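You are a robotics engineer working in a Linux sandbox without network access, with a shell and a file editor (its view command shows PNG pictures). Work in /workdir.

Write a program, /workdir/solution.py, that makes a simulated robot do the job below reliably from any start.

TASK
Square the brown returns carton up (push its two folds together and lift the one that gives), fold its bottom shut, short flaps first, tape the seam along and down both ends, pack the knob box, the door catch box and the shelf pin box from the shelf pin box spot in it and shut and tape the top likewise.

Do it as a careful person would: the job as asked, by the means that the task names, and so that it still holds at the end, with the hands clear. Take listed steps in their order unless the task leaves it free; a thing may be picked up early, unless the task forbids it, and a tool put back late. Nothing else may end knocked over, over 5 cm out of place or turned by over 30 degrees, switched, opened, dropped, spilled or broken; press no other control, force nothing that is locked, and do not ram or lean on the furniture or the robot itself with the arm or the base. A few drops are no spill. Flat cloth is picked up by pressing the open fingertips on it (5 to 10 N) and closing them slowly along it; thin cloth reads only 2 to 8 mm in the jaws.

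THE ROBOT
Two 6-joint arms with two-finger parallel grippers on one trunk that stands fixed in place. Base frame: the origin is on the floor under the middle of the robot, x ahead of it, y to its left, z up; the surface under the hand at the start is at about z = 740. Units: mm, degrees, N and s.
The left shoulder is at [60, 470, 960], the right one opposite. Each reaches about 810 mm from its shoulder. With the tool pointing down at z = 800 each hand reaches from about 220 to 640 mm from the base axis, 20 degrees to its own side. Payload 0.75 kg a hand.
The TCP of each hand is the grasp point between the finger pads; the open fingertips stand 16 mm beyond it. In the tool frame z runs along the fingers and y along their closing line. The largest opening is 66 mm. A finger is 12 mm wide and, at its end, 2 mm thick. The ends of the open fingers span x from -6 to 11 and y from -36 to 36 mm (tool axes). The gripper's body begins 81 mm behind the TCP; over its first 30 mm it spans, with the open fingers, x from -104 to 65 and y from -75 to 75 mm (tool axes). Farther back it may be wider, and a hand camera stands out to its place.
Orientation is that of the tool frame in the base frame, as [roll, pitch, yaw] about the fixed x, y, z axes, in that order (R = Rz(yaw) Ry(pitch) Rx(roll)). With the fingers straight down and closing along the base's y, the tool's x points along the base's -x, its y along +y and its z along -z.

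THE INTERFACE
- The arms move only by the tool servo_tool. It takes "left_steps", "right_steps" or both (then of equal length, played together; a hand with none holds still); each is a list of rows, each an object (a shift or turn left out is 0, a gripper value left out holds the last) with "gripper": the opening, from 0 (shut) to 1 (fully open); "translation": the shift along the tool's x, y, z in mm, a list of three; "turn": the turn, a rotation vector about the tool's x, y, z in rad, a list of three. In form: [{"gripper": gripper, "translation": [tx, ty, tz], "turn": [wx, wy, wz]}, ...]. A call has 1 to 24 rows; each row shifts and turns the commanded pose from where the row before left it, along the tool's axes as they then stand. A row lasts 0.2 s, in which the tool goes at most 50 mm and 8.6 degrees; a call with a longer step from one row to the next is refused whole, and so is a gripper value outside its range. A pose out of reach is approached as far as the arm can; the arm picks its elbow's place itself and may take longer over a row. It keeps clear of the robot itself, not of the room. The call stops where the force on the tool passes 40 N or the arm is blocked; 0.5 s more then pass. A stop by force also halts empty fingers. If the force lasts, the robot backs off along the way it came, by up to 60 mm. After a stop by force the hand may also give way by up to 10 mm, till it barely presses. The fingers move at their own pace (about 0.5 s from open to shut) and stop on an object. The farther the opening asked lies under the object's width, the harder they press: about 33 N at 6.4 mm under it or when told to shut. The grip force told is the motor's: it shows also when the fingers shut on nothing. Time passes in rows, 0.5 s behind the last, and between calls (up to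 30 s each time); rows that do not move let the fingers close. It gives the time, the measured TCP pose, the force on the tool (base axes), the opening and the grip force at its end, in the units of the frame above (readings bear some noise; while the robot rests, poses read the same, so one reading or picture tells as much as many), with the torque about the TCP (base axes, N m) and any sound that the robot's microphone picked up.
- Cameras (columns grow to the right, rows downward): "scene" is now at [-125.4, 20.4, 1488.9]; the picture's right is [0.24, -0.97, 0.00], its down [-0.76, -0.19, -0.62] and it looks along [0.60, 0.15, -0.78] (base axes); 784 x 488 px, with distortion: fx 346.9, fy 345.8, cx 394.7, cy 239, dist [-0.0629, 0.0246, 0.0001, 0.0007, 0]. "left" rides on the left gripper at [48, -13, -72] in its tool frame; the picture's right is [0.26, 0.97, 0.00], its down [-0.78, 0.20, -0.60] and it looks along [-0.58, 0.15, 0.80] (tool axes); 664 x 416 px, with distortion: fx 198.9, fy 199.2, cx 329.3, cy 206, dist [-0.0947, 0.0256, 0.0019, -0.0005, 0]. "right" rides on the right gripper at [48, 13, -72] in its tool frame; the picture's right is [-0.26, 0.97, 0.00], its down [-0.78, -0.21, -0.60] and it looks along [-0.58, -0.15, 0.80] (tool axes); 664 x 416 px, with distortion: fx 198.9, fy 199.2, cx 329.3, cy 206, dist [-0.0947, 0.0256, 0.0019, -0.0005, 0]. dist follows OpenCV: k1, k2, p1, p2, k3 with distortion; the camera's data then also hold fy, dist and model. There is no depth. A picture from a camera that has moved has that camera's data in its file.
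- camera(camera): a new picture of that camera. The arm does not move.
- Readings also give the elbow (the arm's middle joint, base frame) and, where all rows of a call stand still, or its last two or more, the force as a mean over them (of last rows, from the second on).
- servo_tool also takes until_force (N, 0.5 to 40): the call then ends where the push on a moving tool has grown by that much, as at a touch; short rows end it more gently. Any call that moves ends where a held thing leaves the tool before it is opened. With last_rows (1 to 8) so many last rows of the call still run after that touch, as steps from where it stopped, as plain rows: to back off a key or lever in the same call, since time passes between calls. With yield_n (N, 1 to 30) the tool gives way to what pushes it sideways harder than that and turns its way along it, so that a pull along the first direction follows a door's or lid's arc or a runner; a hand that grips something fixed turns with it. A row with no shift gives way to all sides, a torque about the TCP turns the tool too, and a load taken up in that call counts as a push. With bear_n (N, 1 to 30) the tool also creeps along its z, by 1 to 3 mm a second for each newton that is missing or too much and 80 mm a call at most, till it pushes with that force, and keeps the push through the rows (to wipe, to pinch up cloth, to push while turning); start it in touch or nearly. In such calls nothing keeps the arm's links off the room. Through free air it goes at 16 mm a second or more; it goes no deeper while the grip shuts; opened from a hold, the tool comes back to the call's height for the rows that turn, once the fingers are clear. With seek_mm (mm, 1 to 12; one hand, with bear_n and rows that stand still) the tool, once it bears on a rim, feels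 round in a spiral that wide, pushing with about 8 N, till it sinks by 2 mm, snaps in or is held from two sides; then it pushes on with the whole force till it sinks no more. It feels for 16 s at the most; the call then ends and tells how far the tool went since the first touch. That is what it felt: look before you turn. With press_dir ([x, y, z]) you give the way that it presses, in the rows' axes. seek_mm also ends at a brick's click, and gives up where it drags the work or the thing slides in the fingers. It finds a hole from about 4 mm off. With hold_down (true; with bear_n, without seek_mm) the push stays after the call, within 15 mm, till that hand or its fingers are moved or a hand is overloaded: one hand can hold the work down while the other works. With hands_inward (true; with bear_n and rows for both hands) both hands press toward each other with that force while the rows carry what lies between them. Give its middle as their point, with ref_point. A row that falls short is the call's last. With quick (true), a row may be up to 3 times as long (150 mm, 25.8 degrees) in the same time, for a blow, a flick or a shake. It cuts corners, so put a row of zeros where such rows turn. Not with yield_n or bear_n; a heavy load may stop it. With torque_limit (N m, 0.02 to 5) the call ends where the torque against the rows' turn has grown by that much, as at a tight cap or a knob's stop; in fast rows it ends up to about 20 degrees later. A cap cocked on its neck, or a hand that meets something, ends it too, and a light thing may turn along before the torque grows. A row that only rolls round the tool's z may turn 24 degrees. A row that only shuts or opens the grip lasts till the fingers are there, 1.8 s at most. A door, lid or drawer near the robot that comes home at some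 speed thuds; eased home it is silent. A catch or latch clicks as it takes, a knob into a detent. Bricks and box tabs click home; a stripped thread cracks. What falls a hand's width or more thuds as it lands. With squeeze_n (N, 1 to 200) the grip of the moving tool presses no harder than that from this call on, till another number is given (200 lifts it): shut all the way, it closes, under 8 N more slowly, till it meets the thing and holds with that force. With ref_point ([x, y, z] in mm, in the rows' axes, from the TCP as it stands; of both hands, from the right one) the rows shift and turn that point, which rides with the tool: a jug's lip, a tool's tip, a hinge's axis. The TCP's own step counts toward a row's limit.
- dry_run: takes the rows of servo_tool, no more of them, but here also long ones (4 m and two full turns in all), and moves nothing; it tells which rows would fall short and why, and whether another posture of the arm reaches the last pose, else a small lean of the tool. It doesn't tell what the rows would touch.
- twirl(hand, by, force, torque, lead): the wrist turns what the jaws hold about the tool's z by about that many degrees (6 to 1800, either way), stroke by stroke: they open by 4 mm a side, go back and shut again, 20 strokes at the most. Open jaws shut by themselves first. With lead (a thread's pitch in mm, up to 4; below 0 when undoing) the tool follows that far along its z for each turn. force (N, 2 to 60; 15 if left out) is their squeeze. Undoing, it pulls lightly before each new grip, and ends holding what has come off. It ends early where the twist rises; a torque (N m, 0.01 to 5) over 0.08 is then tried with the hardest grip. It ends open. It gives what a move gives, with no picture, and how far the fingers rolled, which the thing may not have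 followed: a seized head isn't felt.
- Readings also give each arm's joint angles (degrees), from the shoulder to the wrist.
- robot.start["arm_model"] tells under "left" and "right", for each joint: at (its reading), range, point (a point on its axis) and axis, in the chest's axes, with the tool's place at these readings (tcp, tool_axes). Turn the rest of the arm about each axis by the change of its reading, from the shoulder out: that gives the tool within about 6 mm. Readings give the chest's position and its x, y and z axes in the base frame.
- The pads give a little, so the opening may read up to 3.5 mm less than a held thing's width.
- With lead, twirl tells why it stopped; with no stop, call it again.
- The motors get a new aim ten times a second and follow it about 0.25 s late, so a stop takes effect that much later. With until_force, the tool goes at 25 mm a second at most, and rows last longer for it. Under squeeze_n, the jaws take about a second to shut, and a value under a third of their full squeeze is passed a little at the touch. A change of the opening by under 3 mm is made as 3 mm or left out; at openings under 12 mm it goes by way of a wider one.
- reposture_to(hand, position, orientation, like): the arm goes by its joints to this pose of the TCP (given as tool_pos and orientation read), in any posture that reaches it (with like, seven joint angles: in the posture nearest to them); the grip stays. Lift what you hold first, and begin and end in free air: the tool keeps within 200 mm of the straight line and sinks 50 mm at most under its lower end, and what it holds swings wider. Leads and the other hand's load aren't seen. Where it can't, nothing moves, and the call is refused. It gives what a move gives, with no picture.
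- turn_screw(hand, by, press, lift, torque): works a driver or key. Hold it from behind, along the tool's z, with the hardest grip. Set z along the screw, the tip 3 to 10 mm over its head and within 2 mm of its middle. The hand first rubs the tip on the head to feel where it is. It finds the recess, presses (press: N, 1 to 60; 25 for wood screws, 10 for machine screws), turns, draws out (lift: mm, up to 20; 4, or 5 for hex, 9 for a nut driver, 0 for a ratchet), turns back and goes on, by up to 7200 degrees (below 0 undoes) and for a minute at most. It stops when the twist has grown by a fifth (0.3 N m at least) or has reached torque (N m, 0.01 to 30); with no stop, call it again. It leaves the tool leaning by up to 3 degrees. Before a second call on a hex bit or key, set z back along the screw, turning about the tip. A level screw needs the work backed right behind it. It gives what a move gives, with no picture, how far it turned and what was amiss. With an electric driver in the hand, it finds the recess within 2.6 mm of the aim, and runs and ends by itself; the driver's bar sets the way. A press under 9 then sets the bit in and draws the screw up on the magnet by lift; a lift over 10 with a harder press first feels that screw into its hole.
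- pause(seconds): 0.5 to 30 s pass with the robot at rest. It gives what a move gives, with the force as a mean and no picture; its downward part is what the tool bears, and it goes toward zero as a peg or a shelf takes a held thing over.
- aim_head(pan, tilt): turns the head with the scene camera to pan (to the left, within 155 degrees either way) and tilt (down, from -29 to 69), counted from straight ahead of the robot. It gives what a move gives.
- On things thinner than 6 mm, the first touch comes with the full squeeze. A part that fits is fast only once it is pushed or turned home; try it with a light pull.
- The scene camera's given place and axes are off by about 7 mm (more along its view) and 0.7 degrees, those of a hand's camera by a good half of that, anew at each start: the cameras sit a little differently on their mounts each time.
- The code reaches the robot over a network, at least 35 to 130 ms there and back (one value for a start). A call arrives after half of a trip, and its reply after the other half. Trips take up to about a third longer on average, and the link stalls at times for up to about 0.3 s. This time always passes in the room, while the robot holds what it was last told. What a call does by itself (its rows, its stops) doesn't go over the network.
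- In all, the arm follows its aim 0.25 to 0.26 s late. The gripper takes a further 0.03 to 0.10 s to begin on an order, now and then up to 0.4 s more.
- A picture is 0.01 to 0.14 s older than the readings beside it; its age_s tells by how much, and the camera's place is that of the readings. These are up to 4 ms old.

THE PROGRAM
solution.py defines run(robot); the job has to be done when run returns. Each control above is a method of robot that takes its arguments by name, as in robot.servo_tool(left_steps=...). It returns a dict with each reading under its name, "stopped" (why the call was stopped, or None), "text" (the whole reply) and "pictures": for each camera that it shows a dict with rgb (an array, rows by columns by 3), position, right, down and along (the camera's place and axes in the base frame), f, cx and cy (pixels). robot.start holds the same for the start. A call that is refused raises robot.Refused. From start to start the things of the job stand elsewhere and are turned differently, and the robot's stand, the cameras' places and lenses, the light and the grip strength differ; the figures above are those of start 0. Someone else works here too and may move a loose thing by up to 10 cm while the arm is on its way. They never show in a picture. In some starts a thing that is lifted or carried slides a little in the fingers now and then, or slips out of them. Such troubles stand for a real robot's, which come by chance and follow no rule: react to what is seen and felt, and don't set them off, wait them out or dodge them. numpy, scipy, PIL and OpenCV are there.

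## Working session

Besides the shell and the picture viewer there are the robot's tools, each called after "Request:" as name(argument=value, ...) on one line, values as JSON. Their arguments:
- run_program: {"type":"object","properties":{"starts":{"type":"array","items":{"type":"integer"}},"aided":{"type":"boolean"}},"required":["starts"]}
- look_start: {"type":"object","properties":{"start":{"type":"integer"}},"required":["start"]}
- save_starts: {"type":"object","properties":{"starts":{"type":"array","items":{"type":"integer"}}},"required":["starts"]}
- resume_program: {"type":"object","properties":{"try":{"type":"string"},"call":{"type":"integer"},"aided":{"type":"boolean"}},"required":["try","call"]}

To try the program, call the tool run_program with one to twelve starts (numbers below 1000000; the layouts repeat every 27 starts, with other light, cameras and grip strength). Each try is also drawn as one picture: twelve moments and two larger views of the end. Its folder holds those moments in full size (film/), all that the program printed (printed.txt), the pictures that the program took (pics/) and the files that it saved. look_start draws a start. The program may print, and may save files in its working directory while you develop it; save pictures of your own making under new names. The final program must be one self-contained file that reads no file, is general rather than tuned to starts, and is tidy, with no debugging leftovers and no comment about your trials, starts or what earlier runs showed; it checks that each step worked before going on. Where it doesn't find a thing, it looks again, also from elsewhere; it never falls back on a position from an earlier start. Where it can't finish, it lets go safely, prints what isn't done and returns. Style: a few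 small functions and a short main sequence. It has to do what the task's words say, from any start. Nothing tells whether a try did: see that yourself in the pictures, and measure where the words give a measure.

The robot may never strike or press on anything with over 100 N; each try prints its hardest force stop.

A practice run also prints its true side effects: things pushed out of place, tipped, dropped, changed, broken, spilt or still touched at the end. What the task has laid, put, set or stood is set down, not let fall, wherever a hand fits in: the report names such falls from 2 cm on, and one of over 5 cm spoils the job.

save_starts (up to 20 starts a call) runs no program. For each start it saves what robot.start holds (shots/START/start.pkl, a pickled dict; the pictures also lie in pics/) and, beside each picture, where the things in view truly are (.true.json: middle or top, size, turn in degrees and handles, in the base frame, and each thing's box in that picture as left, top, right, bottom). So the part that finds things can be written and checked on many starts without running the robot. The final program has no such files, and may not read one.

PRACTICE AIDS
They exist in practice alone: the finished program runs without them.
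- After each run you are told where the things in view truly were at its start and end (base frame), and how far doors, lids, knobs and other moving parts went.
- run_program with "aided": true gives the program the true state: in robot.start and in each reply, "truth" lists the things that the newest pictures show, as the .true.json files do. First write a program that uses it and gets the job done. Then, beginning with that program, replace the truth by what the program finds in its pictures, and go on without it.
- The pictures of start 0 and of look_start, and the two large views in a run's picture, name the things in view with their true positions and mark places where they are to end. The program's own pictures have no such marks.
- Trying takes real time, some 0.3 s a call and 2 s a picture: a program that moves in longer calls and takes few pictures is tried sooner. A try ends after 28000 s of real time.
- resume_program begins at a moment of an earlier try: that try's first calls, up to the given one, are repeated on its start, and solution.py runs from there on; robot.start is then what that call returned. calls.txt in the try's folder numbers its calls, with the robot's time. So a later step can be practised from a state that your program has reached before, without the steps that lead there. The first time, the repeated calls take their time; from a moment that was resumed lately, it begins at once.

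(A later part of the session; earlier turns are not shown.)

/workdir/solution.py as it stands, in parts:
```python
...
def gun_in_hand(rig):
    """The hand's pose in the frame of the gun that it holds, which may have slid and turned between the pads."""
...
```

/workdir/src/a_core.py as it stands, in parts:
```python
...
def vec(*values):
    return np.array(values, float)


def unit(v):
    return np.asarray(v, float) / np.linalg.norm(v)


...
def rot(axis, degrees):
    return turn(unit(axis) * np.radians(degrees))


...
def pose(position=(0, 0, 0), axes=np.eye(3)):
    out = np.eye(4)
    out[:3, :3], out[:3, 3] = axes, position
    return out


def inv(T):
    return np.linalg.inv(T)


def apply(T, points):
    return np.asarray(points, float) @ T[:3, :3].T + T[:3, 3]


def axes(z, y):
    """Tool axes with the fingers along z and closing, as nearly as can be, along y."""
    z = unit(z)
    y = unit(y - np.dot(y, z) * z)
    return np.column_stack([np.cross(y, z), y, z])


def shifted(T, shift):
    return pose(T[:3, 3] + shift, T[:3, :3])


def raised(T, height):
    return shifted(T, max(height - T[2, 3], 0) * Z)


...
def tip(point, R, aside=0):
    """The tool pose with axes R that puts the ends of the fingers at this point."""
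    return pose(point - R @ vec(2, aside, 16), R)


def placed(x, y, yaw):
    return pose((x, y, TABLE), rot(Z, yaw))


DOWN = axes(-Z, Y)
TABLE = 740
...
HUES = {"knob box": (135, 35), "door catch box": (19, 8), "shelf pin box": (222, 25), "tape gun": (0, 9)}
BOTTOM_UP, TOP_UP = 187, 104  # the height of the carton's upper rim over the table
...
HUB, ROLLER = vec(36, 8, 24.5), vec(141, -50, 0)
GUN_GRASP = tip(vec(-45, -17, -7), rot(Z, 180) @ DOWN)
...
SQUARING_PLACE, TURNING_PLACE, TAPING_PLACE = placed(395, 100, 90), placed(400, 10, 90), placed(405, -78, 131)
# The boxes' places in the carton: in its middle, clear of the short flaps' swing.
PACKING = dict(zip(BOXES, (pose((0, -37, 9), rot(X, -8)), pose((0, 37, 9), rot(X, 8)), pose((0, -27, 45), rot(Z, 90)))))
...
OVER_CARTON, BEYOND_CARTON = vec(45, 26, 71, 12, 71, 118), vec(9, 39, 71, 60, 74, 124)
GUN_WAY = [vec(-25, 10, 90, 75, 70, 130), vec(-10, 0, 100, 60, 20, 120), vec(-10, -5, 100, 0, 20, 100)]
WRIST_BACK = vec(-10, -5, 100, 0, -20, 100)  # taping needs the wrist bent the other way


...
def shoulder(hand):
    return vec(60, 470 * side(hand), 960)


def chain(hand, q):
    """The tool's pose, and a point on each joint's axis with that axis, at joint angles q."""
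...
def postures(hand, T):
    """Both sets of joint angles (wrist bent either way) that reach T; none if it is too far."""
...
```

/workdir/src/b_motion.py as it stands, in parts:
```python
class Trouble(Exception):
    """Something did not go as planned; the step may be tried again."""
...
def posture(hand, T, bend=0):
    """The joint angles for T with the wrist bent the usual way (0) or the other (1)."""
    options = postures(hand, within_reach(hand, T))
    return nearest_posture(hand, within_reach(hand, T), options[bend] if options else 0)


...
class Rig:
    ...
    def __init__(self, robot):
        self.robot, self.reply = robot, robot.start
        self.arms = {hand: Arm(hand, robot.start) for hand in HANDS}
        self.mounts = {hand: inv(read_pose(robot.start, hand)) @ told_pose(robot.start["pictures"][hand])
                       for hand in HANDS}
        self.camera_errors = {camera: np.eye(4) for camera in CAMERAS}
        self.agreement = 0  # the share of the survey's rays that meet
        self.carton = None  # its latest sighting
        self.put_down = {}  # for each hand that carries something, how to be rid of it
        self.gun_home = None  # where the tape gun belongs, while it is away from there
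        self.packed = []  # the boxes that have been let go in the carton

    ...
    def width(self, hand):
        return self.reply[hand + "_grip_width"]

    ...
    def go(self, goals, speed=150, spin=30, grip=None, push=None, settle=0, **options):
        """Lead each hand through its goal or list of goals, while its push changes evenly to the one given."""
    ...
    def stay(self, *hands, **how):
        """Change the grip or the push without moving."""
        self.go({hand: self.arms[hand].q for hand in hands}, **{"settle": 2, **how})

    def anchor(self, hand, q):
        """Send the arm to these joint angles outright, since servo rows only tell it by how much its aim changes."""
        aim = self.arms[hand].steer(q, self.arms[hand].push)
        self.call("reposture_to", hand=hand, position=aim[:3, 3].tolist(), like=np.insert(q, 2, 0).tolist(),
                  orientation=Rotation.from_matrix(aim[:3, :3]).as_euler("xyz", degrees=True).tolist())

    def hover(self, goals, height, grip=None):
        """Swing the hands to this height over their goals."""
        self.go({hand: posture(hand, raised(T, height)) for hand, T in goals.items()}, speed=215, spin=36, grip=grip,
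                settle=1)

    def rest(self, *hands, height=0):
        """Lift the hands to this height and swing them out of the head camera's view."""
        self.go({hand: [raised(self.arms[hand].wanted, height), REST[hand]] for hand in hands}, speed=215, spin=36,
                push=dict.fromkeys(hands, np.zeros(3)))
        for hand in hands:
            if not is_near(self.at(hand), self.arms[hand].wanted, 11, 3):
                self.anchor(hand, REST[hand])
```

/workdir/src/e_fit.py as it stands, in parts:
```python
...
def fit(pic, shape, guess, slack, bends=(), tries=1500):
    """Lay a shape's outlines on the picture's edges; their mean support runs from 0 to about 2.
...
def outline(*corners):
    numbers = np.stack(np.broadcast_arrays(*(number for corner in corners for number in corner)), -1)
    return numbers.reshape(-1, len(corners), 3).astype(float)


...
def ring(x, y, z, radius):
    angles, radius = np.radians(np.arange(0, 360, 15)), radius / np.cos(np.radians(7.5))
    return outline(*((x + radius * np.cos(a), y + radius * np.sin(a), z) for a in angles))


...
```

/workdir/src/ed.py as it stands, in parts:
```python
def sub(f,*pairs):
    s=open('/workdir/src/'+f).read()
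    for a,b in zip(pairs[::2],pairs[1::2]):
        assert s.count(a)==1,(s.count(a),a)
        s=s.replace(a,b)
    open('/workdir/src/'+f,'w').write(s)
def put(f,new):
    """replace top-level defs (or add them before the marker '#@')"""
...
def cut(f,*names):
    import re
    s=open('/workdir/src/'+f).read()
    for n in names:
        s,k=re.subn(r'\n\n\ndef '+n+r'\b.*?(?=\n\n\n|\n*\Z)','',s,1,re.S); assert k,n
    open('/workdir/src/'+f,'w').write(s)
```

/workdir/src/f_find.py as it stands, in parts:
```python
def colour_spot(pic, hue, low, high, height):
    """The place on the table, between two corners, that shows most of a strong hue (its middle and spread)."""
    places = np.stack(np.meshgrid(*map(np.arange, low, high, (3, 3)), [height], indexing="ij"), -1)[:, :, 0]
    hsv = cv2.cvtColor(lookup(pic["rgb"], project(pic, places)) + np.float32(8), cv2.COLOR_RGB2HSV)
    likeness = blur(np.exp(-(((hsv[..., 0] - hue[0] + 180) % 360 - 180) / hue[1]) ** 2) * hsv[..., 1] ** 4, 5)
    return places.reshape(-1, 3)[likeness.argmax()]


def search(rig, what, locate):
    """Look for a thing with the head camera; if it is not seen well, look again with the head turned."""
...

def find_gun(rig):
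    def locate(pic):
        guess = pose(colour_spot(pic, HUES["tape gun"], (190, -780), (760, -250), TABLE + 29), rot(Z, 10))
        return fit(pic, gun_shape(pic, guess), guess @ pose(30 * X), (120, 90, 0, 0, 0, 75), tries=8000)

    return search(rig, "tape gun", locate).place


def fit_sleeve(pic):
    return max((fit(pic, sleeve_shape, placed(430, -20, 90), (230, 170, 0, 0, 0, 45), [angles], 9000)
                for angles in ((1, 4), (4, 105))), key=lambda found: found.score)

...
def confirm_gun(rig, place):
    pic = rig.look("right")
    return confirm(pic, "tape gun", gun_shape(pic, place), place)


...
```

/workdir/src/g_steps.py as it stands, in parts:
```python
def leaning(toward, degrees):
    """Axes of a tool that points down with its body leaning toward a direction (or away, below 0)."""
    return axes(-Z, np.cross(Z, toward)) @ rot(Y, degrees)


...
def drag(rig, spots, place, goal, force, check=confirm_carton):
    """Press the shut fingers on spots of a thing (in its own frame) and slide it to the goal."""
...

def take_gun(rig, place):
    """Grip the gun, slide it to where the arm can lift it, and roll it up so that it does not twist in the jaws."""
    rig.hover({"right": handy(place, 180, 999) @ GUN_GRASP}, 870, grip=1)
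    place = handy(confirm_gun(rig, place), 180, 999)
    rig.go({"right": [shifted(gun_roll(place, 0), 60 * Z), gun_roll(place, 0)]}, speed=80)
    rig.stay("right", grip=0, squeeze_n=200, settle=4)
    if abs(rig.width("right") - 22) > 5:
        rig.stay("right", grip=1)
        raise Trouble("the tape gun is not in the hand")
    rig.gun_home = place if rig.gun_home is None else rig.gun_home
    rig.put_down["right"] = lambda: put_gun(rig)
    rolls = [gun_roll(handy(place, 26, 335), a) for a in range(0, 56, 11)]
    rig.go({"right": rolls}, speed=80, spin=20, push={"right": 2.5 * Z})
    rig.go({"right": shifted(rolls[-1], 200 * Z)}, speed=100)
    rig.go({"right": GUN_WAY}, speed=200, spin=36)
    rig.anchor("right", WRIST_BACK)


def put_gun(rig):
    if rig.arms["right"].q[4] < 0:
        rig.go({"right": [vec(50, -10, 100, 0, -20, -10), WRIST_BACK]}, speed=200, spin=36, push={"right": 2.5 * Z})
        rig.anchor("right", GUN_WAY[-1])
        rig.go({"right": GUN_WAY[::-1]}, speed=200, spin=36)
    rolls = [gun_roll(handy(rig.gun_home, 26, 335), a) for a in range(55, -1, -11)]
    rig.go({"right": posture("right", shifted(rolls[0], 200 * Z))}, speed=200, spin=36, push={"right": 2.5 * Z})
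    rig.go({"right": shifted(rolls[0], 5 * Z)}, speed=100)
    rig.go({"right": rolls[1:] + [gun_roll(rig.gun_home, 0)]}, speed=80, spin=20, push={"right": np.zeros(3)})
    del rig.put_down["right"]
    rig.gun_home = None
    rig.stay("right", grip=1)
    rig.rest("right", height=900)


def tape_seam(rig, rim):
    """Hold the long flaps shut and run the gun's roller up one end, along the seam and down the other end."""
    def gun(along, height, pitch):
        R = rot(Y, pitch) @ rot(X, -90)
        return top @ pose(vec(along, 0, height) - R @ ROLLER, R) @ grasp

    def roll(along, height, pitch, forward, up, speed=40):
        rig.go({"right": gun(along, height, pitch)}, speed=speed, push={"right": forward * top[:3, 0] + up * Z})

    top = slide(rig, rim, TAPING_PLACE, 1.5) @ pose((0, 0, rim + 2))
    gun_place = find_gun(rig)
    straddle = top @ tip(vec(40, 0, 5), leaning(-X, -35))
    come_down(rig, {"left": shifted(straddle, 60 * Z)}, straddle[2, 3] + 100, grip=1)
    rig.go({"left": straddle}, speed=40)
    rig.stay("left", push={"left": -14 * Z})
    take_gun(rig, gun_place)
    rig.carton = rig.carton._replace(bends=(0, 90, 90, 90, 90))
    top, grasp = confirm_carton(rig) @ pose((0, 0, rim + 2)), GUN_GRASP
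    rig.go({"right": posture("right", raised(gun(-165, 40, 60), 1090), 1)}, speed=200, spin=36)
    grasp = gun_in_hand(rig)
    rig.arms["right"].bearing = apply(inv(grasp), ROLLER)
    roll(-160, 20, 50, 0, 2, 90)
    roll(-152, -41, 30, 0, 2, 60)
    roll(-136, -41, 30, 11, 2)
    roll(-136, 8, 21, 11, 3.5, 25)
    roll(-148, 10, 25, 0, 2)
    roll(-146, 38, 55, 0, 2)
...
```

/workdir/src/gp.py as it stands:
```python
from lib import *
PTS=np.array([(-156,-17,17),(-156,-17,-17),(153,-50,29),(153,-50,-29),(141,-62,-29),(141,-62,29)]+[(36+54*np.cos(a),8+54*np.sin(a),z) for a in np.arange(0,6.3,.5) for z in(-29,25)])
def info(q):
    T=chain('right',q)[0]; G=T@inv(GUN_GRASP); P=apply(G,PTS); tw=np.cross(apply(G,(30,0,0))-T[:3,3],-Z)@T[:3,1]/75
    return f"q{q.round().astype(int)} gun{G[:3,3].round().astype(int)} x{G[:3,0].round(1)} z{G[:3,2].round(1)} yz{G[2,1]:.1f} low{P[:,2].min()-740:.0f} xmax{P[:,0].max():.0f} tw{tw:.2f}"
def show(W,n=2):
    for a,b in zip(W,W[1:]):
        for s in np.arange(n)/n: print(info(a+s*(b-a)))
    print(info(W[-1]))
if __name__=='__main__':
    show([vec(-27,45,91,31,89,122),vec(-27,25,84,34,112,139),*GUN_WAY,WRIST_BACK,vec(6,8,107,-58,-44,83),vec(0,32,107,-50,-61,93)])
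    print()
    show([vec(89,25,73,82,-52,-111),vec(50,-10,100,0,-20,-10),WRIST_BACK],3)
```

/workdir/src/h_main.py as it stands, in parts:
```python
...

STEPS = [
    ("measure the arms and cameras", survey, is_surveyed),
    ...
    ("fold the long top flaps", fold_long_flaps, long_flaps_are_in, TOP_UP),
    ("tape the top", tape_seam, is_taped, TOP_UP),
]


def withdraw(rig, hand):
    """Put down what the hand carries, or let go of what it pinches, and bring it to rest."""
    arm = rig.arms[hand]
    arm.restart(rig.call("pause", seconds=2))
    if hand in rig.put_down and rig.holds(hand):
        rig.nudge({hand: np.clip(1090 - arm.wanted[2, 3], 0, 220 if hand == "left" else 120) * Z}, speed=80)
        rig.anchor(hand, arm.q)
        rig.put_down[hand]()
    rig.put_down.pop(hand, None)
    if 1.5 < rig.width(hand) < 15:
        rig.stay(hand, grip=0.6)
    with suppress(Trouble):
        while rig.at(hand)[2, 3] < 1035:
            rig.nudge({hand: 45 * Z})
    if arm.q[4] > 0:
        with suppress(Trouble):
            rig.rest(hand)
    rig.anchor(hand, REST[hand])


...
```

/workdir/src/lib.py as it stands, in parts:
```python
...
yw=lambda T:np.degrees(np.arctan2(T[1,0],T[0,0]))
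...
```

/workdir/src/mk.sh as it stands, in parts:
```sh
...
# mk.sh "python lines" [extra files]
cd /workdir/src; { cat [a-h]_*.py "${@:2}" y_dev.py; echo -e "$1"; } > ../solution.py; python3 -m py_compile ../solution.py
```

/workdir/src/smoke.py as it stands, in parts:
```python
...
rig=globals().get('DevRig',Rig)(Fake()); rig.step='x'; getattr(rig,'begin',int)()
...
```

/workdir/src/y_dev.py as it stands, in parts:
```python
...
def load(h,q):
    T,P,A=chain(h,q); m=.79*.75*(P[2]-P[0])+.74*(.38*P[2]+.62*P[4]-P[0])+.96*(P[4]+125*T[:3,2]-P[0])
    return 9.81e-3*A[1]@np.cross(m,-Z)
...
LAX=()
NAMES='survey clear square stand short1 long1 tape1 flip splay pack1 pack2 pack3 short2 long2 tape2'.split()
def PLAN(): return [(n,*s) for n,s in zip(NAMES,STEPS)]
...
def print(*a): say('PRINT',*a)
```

View /workdir/pics/m.png

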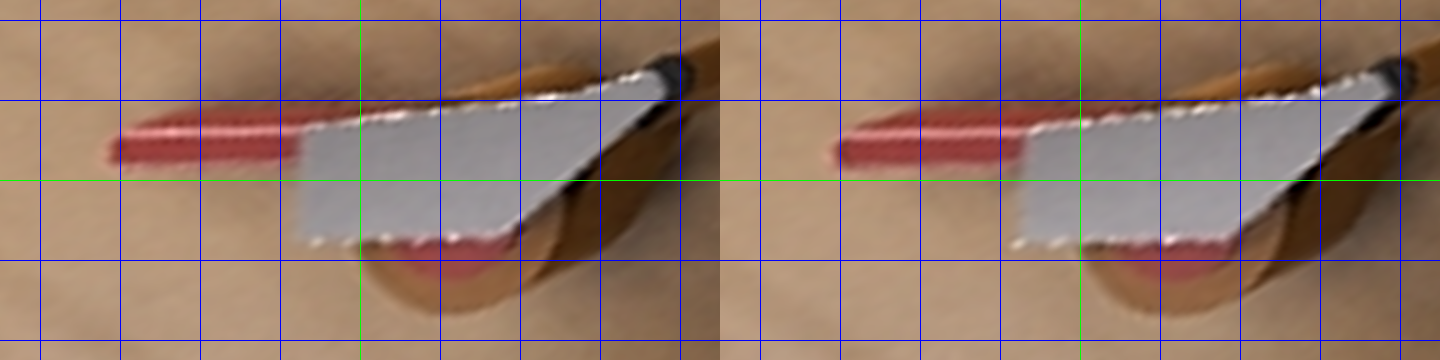

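```bash
cd /workdir/src; cp -r /workdir/src /workdir/dev/src_bak5; cat > z1.py <<'EOF'
from ed import *
sub('a_core.py','''GUN_WAY = [vec(-25, 10, 90, 75, 70, 130), vec(-10, 0, 100, 60, 20, 120), vec(-10, -5, 100, 0, 20, 100)]
WRIST_BACK = vec(-10, -5, 100, 0, -20, 100)  # taping needs the wrist bent the other way
''','''GUN_WAY_BACK = [vec(73, 5, 98, 62, -38, -68), vec(35, -8, 112, -14, -22, 6), vec(6, 8, 104, -58, -44, 83)]
''',
'''# The boxes' places in the carton''','''LIFTING_PLACE, LAYING_PLACE = pose((515, -490, TABLE + 29), rot(Z, 82)), placed(440, -525, 10)
# The boxes' places in the carton''')
put('e_fit.py','''
def roll_shape(height=HUB[2]):
    return [ring(*HUB[:2], height, 54), ring(*HUB[:2], height, 38)]


def gun_shape(pic, place):
    """The tape gun's roll, hub, roller, handle and, if that is on top, side plate, as the picture would show them."""
    across, up = unit(np.cross(X, apply(inv(place), pic["pose"][:3, 3]) - (0, -17, 0))), np.sign(place[2, 2])
    _, y, z = np.sign(across) * (0, 4, 10) + 7 * across
    handle = outline((-156, y - 17, z), (-22, y - 17, z), (-22, -y - 17, -z), (-156, -y - 17, -z))
    plate = [outline((-39, 27, -29), (61, 26, -29), (144, -54, -29), (-38, -29, -29))] if up < 0 else []
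    return lambda: roll_shape(up * HUB[2]) + [ring(*ROLLER[:2], 26 * up, 12), handle] + plate
''')
put('f_find.py','''
def find_gun(rig):
    def locate(pic):
        spot = colour_spot(pic, HUES["tape gun"], (190, -780), (780, -220), TABLE + 29)
        guesses = [pose(spot, rot(Z, yaw) @ rot(X, roll)) for yaw in (10, 100, 190, 280) for roll in (0, 180)]
        rough = max((fit(pic, gun_shape(pic, guess), guess @ pose(35 * X), (120, 90, 0, 0, 0, 55), tries=5000)
                     for guess in guesses), key=lambda found: found.score)
        return fit(pic, gun_shape(pic, rough.place), rough.place, (12, 12, 0, 0, 0, 6))

    return search(rig, "tape gun", locate).place
''')
cut('g_steps.py','handy')
put('g_steps.py','''
def gun_roll(degrees):
    """The right hand's pose on the gun at the lifting place, when the gun is tipped over the edge of its roll."""
    edge = pose((36, 62, -26))
    return LIFTING_PLACE @ edge @ pose(axes=rot(X, -degrees)) @ inv(edge) @ GUN_GRASP


def twist(grasp, least):
    """The right wrist's angle in a grasp from above, counted on from the least."""
    x, y, _ = (grasp[:3, 3] - shoulder("right")) @ grasp[:3, :3]
    return (np.degrees(np.arctan2(y, -x)) - least) % 360 + least


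def grip_gun(rig, place, grasp, least_twist):
    """Grip the gun's handle, a little askew where the wrist would be at its limit."""
    def hand_at(where):
        angle = twist(where @ grasp, least_twist)
        return where @ grasp @ pose(axes=rot(Z, np.clip(angle, -170, 170) - angle))

    rig.hover({"right": hand_at(place)}, 870, grip=1)
    goal = hand_at(confirm_gun(rig, place))
    rig.go({"right": [shifted(goal, 60 * Z), goal]}, speed=70)
    rig.stay("right", grip=0, squeeze_n=200, settle=4)
    if abs(rig.width("right") - 22) > 5:
        raise Trouble("the tape gun is not in the hand")


def lay_gun_right(rig, place):
    """Lift the gun by the end of its handle till it hangs, turn it, and lay it down with its roll up."""
    up = place[2, 2] * Z
    grip_gun(rig, place, tip(vec(-130, -17, 0) - 11 * up, axes(-up, Y)), -180)
    way = [LAYING_PLACE @ tip(vec(150, -17, 17) + rot(Y, -a) @ Z * 280, leaning(X, (a - 90) / 2)) for a in range(0, 91, 10)]
    hanging = posture("right", LAYING_PLACE @ tip(vec(80, -17, 325), DOWN))
    rig.go({"right": np.append(hanging[:5], rig.arms["right"].q[5])}, speed=90, squeeze_n=18)
    rig.go({"right": [hanging, shifted(way[0], 25 * Z)]})
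    rig.go({"right": way}, speed=80)
    rig.stay("right", grip=1)
    rig.rest("right", height=900)


def fetch_gun(rig):
    """Tell where the tape gun lies ready to be taken; one that has fallen is drawn near and laid right first."""
    for _ in range(5):
        place = find_gun(rig)
        far = (apply(place, (-100, -17, 0)) - shoulder("right")) * (1, 1, 0)
        if np.linalg.norm(far) > 545:
            drag(rig, {"right": (25, 0, 27 * place[2, 2])}, place, pose((420, -490, place[2, 3]), place[:3, :3]), 8,
                 lambda rig: confirm_gun(rig, place))
        elif place[2, 2] < 0 or twist(place @ GUN_GRASP, 60) > 215:
            lay_gun_right(rig, place)
        else:
            return place
    raise Trouble("the tape gun does not come to lie right")
''')
put('g_steps.py','''
def take_gun(rig, place):
    """Slide the gun round and tip it up on the table, so that it does not twist in the jaws once it is lifted.

    On the way the wrist passes through straight, which the servo rows cannot do.
    """
    grip_gun(rig, place, GUN_GRASP, 0)
    rig.gun_home = rig.arms["right"].wanted if rig.gun_home is None else rig.gun_home
    rig.go({"right": [gun_roll(a) for a in (0, 12, 24)]}, speed=80, spin=20)
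    rig.anchor("right", posture("right", gun_roll(48), 1))
    rig.put_down["right"] = lambda: put_gun(rig)
    rig.go({"right": gun_roll(60)}, spin=20, push={"right": 2.5 * Z})
    rig.go({"right": shifted(gun_roll(60), 70 * Z)}, speed=100)


def put_gun(rig):
    way = [q for q in GUN_WAY_BACK if q[0] < rig.arms["right"].q[0]]
    rig.go({"right": way + [posture("right", shifted(gun_roll(60), 70 * Z), 1)]}, speed=180, push={"right": 2.5 * Z})
    rig.go({"right": shifted(gun_roll(60), 5 * Z)}, speed=80)
    rig.go({"right": gun_roll(48)}, spin=15, push={"right": np.zeros(3)})
    del rig.put_down["right"]
    rig.anchor("right", posture("right", gun_roll(24)))
    rig.go({"right": [gun_roll(12), gun_roll(0)]}, spin=20)
    slide_gun_home(rig)


def slide_gun_home(rig):
    rig.go({"right": rig.gun_home}, speed=80, spin=20, settle=2)
    rig.gun_home = None
    rig.stay("right", grip=1)
    rig.rest("right", height=900)


def tidy_gun(rig):
    """Bring a gun that has slipped out of the fingers back to where it was taken from."""
    if rig.gun_home is not None:
        grip_gun(rig, fetch_gun(rig), GUN_GRASP, 0)
        slide_gun_home(rig)
''')
sub('g_steps.py','gun_place = find_gun(rig)','gun_place = fetch_gun(rig)',
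'posture("right", raised(gun(-165, 40, 60), 1090), 1)}, speed=200, spin=36)','posture("right", gun(-170, 40, 55), 1)}, speed=180)')
sub('b_motion.py','# where the tape gun belongs, while it is away from there','# where the hand took the tape gun, while that is away from there')
sub('h_main.py','''    if 1.5 < rig.width(hand) < 15:
        rig.stay(hand, grip=0.6)
''','''    if rig.width(hand) > 1.5 and rig.reply[hand + "_gripper_force"] > 5:
        rig.stay(hand, grip=min(rig.width(hand) / 66 + 0.55, 1))
''','''STEPS = [''','''def is_tidy(rig):
    return rig.gun_home is None


STEPS = [''','''is_taped, TOP_UP),
''','''is_taped, TOP_UP),
    ("put the tape gun back", tidy_gun, is_tidy),
''')
sub('y_dev.py','long2 tape2','long2 tape2 tidy')
EOF
./py z1.py; cat > t1.py <<'EOF'
from gp import *
for a in (0,12,24,30,36,42,48,60): print(a,[q.round() for q in postures('right',gun_roll(a))])
for yaw in (-30,0,30,100,200):
    g=pose((450,-500,769),rot(Z,yaw))@GUN_GRASP; print(yaw,twist(g,-180).round(),postures('right',g)[0].round())
for rim in BOTTOM_UP,TOP_UP:
    top=TAPING_PLACE@pose((0,0,rim+2))
    def gun(along, height, pitch):
        R = rot(Y, pitch) @ rot(X, -90)
        return top @ pose(vec(along, 0, height) - R @ ROLLER, R) @ GUN_GRASP
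    def clear(W):
        o=[]
        for a,b in zip(W,W[1:]):
            for q in np.linspace(a,b,6):
                P=apply(inv(top)@chain('right',q)[0]@inv(GUN_GRASP),PTS); d=np.c_[np.abs(P[:,:2])-(123,88),P[:,2]]
                o.append(f"{np.linalg.norm(np.maximum(d,0),axis=1).min():.0f}/{P[:,2].min()+rim+2:.0f}")
        print(' '.join(o))
    up=posture("right", shifted(gun_roll(60), 70 * Z), 1)
    W=[up,posture("right", gun(-170, 40, 55), 1)]; clear(W); show(W,3)
    W=[posture("right", gun(200, 260-rim, 125), 1)]+GUN_WAY_BACK+[up]; clear(W)
show(W)
EOF
./py t1.py
```

```text
0 [array([-8., 38., 89.,  0., 53., 90.]), array([  -8.,   38.,   89., -180.,  -53.,  -90.])]
12 [array([ -8.,  29., 103.,   0.,  35.,  89.]), array([  -8.,   29.,  103., -180.,  -35.,  -91.])]
24 [array([ -9.,  22., 116.,   1.,  17.,  89.]), array([  -9.,   22.,  116., -179.,  -17.,  -91.])]
30 [array([ -9.,  20., 122.,   2.,   8.,  87.]), array([  -9.,   20.,  122., -178.,   -8.,  -93.])]
36 [array([ -9.,  18., 128., 168.,   2., -79.]), array([ -9.,  18., 128., -12.,  -2., 101.])]
42 [array([ -9.,  17., 133., 178.,  12., -88.]), array([ -9.,  17., 133.,  -2., -12.,  92.])]
48 [array([ -9.,  17., 138., 179.,  23., -89.]), array([ -9.,  17., 138.,  -1., -23.,  91.])]
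60 [array([ -9.,  20., 147., 179.,  47., -90.]), array([ -9.,  20., 147.,  -1., -47.,  90.])]
-30 -154.0 [  -4.   21.  123.    0.   37. -154.]
0 172.0 [ -8.  22. 121.   0.  37. 172.]
30 139.0 [-11.  24. 117.   0.  39. 139.]
100 70.0 [-10.  31. 103.   0.  46.  70.]
200 -20.0 [  0.  32. 101.   0.  47. -20.]
121/72 97/105 78/141 63/172 54/203 50/219
q[ -9   3 146  -2 -29  91] gun[ 462 -483  880] x[ 0.1  1.  -0. ] z[-0.9  0.1  0.5] yz-0.9 low72 xmax537 tw-0.51
q[ -5   6 133 -21 -34  89] gun[ 535 -428  944] x[-0.2  0.9 -0.3] z[-1.  -0.1  0.3] yz-0.9 low129 xmax585 tw-0.24
q[  0   9 119 -40 -40  87] gun[ 578 -363 1005] x[-0.4  0.7 -0.6] z[-0.9 -0.4  0.1] yz-0.8 low182 xmax650 tw-0.02
q[  4  12 105 -59 -45  85] gun[ 596 -298 1056] x[-0.4  0.4 -0.8] z[-0.8 -0.7 -0. ] yz-0.6 low219 xmax659 tw0.10
94/252 87/255 81/257 78/260 76/262 75/263 75/263 96/285 107/296 109/298 101/290 86/275 86/275 84/273 80/269 77/265 73/259 72/255 72/255 69/238 71/197 80/156 97/112 121/72
152/72 129/89 107/106 85/121 66/135 50/136
q[ -9   3 146  -2 -29  91] gun[ 462 -483  880] x[ 0.1  1.  -0. ] z[-0.9  0.1  0.5] yz-0.9 low72 xmax537 tw-0.51
q[ -5   9 134 -17 -37  84] gun[ 529 -433  917] x[-0.2  0.9 -0.3] z[-1.  -0.1  0.3] yz-0.9 low101 xmax579 tw-0.27
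q[  0  15 122 -33 -45  77] gun[ 574 -369  950] x[-0.4  0.7 -0.6] z[-0.9 -0.4  0.1] yz-0.8 low126 xmax646 tw-0.05
q[  4  21 110 -49 -53  70] gun[ 596 -298  973] x[-0.4  0.4 -0.8] z[-0.8 -0.7 -0. ] yz-0.6 low136 xmax659 tw0.10
162/252 159/255 158/257 157/260 157/262 158/263 158/263 179/285 190/296 192/298 184/290 169/275 169/275 167/273 163/269 159/265 155/259 152/255 152/255 147/238 145/197 144/156 145/112 152/72
q[  90   22   75   83  -49 -115] gun[ 248  103 1146] x[ 0.4 -0.4 -0.8] z[-0.8 -0.7  0. ] yz0.6 low252 xmax323 tw0.10
q[ 81  14  87  73 -44 -91] gun[ 307   60 1161] x[ 0.3 -0.2 -0.9] z[-0.8 -0.6 -0.1] yz0.4 low259 xmax378 tw0.19
q[ 73   5  98  62 -38 -68] gun[ 348    9 1164] x[ 0.2 -0.  -1. ] z[-0.8 -0.6 -0.1] yz0.1 low263 xmax416 tw0.23
q[ 54  -2 105  24 -30 -31] gun[ 436  -67 1199] x[ 0.3  0.1 -1. ] z[-0.7 -0.6 -0.2] yz0.1 low298 xmax508 tw0.36
q[ 35  -8 112 -14 -22   6] gun[ 490 -173 1176] x[ 0.2 -0.  -1. ] z[-0.8 -0.6 -0.1] yz0.1 low275 xmax558 tw0.25
q[ 20   0 108 -36 -33  44] gun[ 554 -220 1152] x[ 0.   0.2 -1. ] z[-0.8 -0.6 -0.2] yz-0.2 low267 xmax616 tw0.28
q[  6   8 104 -58 -44  83] gun[ 587 -281 1102] x[-0.3  0.4 -0.9] z[-0.7 -0.7 -0.1] yz-0.5 low255 xmax639 tw0.18
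q[ -1   5 125 -30 -37  87] gun[ 560 -388  995] x[-0.3  0.9 -0.4] z[-1.  -0.3  0.1] yz-0.9 low176 xmax623 tw-0.08
q[ -9   3 146  -2 -29  91] gun[ 462 -483  880] x[ 0.1  1.  -0. ] z[-0.9  0.1  0.5] yz-0.9 low72 xmax537 tw-0.51
```

```bash
cd /workdir/src; cat > x_gun.py <<'EOF'


def spoil(rig,goal,flip):
    place=find_gun(rig); up=place[2,2]*Z
    grip_gun(rig, place, tip(vec(-130, -17, 0) - 11 * up, axes(-up, -Y if flip else Y)), -180)
    way = [goal @ tip(vec(150, -17, 17) + rot(Y, -a) @ Z * 280, leaning(X, (a - 90) / 2)) for a in range(0, 91, 10)]
    hanging = posture("right", goal @ tip(vec(80, -17, 325), DOWN))
    rig.go({"right": np.append(hanging[:5], rig.arms["right"].q[5])}, speed=90, squeeze_n=18)
    rig.go({"right": [hanging, shifted(way[0], 25 * Z)]})
    rig.go({"right": way}, speed=80)
    rig.stay("right", grip=1)
    rig.rest("right", height=900)
def cycle(rig):
    take_gun(rig,fetch_gun(rig)); rig.look(); gun_in_hand(rig); rig.go({'right':GUN_WAY_BACK[-1]},speed=180); home=rig.gun_home; put_gun(rig); rig.look(); rig.gun_home=home
def yes(rig,*a): return True
def PLAN():
    k=int(abs(START['right_tool_pos'][0])*10)%3
    A=[(placed(450,-500,80),1),(placed(470,-480,160),1),(placed(440,-480,-60),1)][k]; B=[(placed(470,-480,160),0),(placed(440,-480,-70),0),(placed(440,-520,0),1)][k]
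    return [('survey',*STEPS[0]),('cycle','c',cycle,yes),('spoil','s',spoil,yes,*A),('cycle2','c',cycle,yes),('spoil2','s',spoil,yes,*B),('tidy',*STEPS[-1])]
EOF
{ cat [a-h]_*.py y_dev.py x_gun.py; echo "FILM={'lay_gun_right':8}; LIMIT=2"; echo -e "_run=run\ndef run(robot):\n    globals()['START']=robot.start; _run(robot)"; } > ../solution.py; python3 -m py_compile ../solution.py; ./smoke.py; python3 - <<'EOF'
import pickle,glob
for s in (5,16,21,22,23,4):
    try: print(s,int(abs(pickle.load(open(f'/workdir/shots/{s}/start.pkl','rb'))['right_tool_pos'][0])*10)%3)
    except Exception as e: print(s,e)
EOF
cat > t1.py <<'EOF'
from lib import *
class R:
    def __init__(s,p): s.p=p
    def look(s): return s.p
    def call(s,*a,**k): raise Exception
F=fit
import lib
def spy(*a,**k):
    f=F(*a,**k); out.append(f'{f.score:.0f}'); last[:]=[f.support]; return f
lib.fit=spy; last=[]
for run,pat in (('061_start51','p436'),('061_start51','p441'),('055_start4','p283'),('061_start31','p273'),('061_start33','p172'),('061_start49','p188')):
    p=load(run,pat)[0]; out=[]; t=time.time()
    try: G=find_gun(R(p)); print(run,G[:3,3].round(),yw(G).round(),G[2,2].round(),*out,last,p['truth'].get('red tape gun',{}).get('centre'),round(time.time()-t))
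    except Exception: print(run,'none',*out,last)
EOF
./py t1.py
```

```text
square_up trouble the carton does not stay where it is put
smoke ok
5 2
16 2
21 2
22 2
23 1
4 0
061_start51 [ 507. -432.  769.] 123.0 -1.0 -13 -87 -32 135 -76 -81 -6 -46 139 [np.float64(0.974087735611137)] [507.0, -440.0, 767.0] 7
061_start51 [ 506. -428.  769.] 124.0 -1.0 -11 -88 -31 135 -72 -67 -2 -57 142 [np.float64(0.9983655843943655)] [507.0, -440.0, 767.0] 7
055_start4 none 3 35 -3 58 -36 -46 2 -30 53 [np.float64(0.7095756362664756)]
061_start31 [ 451. -423.  769.] -39.0 1.0 315 83 161 82 167 74 273 135 258 [np.float64(1.3787771071935078)] [445.0, -423.0, 769.0] 7
061_start33 [ 429. -444.  769.] 22.0 1.0 406 85 173 68 85 16 142 62 406 [np.float64(1.7155918576796898)] [437.0, -449.0, 769.0] 7
061_start49 [ 482. -536.  769.] -16.0 1.0 291 29 135 24 136 92 139 119 280 [np.float64(1.4794204105156623)] [488.0, -531.0, 769.0] 7
```

```bash
cd /workdir/src; ls; wc -l [a-h]_*.py; cat x_gun.py
```

```text
a_core.py
b_motion.py
c_cam.py
d_survey.py
dry.py
e_fit.py
ed.py
f_find.py
flaps.py
g_steps.py
gp.py
h_main.py
last.sh
lat.py
lib.py
mk.sh
py
rolls.py
seg.sh
smoke.py
t1.py
t_dry.py
t_reach.py
t_reach2.py
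tape.py
tr.sh
x_gun.py
x_log.py
x_truth.py
y_dev.py
z1.py
  171 a_core.py
  182 b_motion.py
   39 c_cam.py
   79 d_survey.py
  159 e_fit.py
  133 f_find.py
  438 g_steps.py
  128 h_main.py
 1329 total


def spoil(rig,goal,flip):
    place=find_gun(rig); up=place[2,2]*Z
    grip_gun(rig, place, tip(vec(-130, -17, 0) - 11 * up, axes(-up, -Y if flip else Y)), -180)
    way = [goal @ tip(vec(150, -17, 17) + rot(Y, -a) @ Z * 280, leaning(X, (a - 90) / 2)) for a in range(0, 91, 10)]
    hanging = posture("right", goal @ tip(vec(80, -17, 325), DOWN))
    rig.go({"right": np.append(hanging[:5], rig.arms["right"].q[5])}, speed=90, squeeze_n=18)
    rig.go({"right": [hanging, shifted(way[0], 25 * Z)]})
    rig.go({"right": way}, speed=80)
    rig.stay("right", grip=1)
    rig.rest("right", height=900)
def cycle(rig):
    take_gun(rig,fetch_gun(rig)); rig.look(); gun_in_hand(rig); rig.go({'right':GUN_WAY_BACK[-1]},speed=180); home=rig.gun_home; put_gun(rig); rig.look(); rig.gun_home=home
def yes(rig,*a): return True
def PLAN():
    k=int(abs(START['right_tool_pos'][0])*10)%3
    A=[(placed(450,-500,80),1),(placed(470,-480,160),1),(placed(440,-480,-60),1)][k]; B=[(placed(470,-480,160),0),(placed(440,-480,-70),0),(placed(440,-520,0),1)][k]
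    return [('survey',*STEPS[0]),('cycle','c',cycle,yes),('spoil','s',spoil,yes,*A),('cycle2','c',cycle,yes),('spoil2','s',spoil,yes,*B),('tidy',*STEPS[-1])]
```

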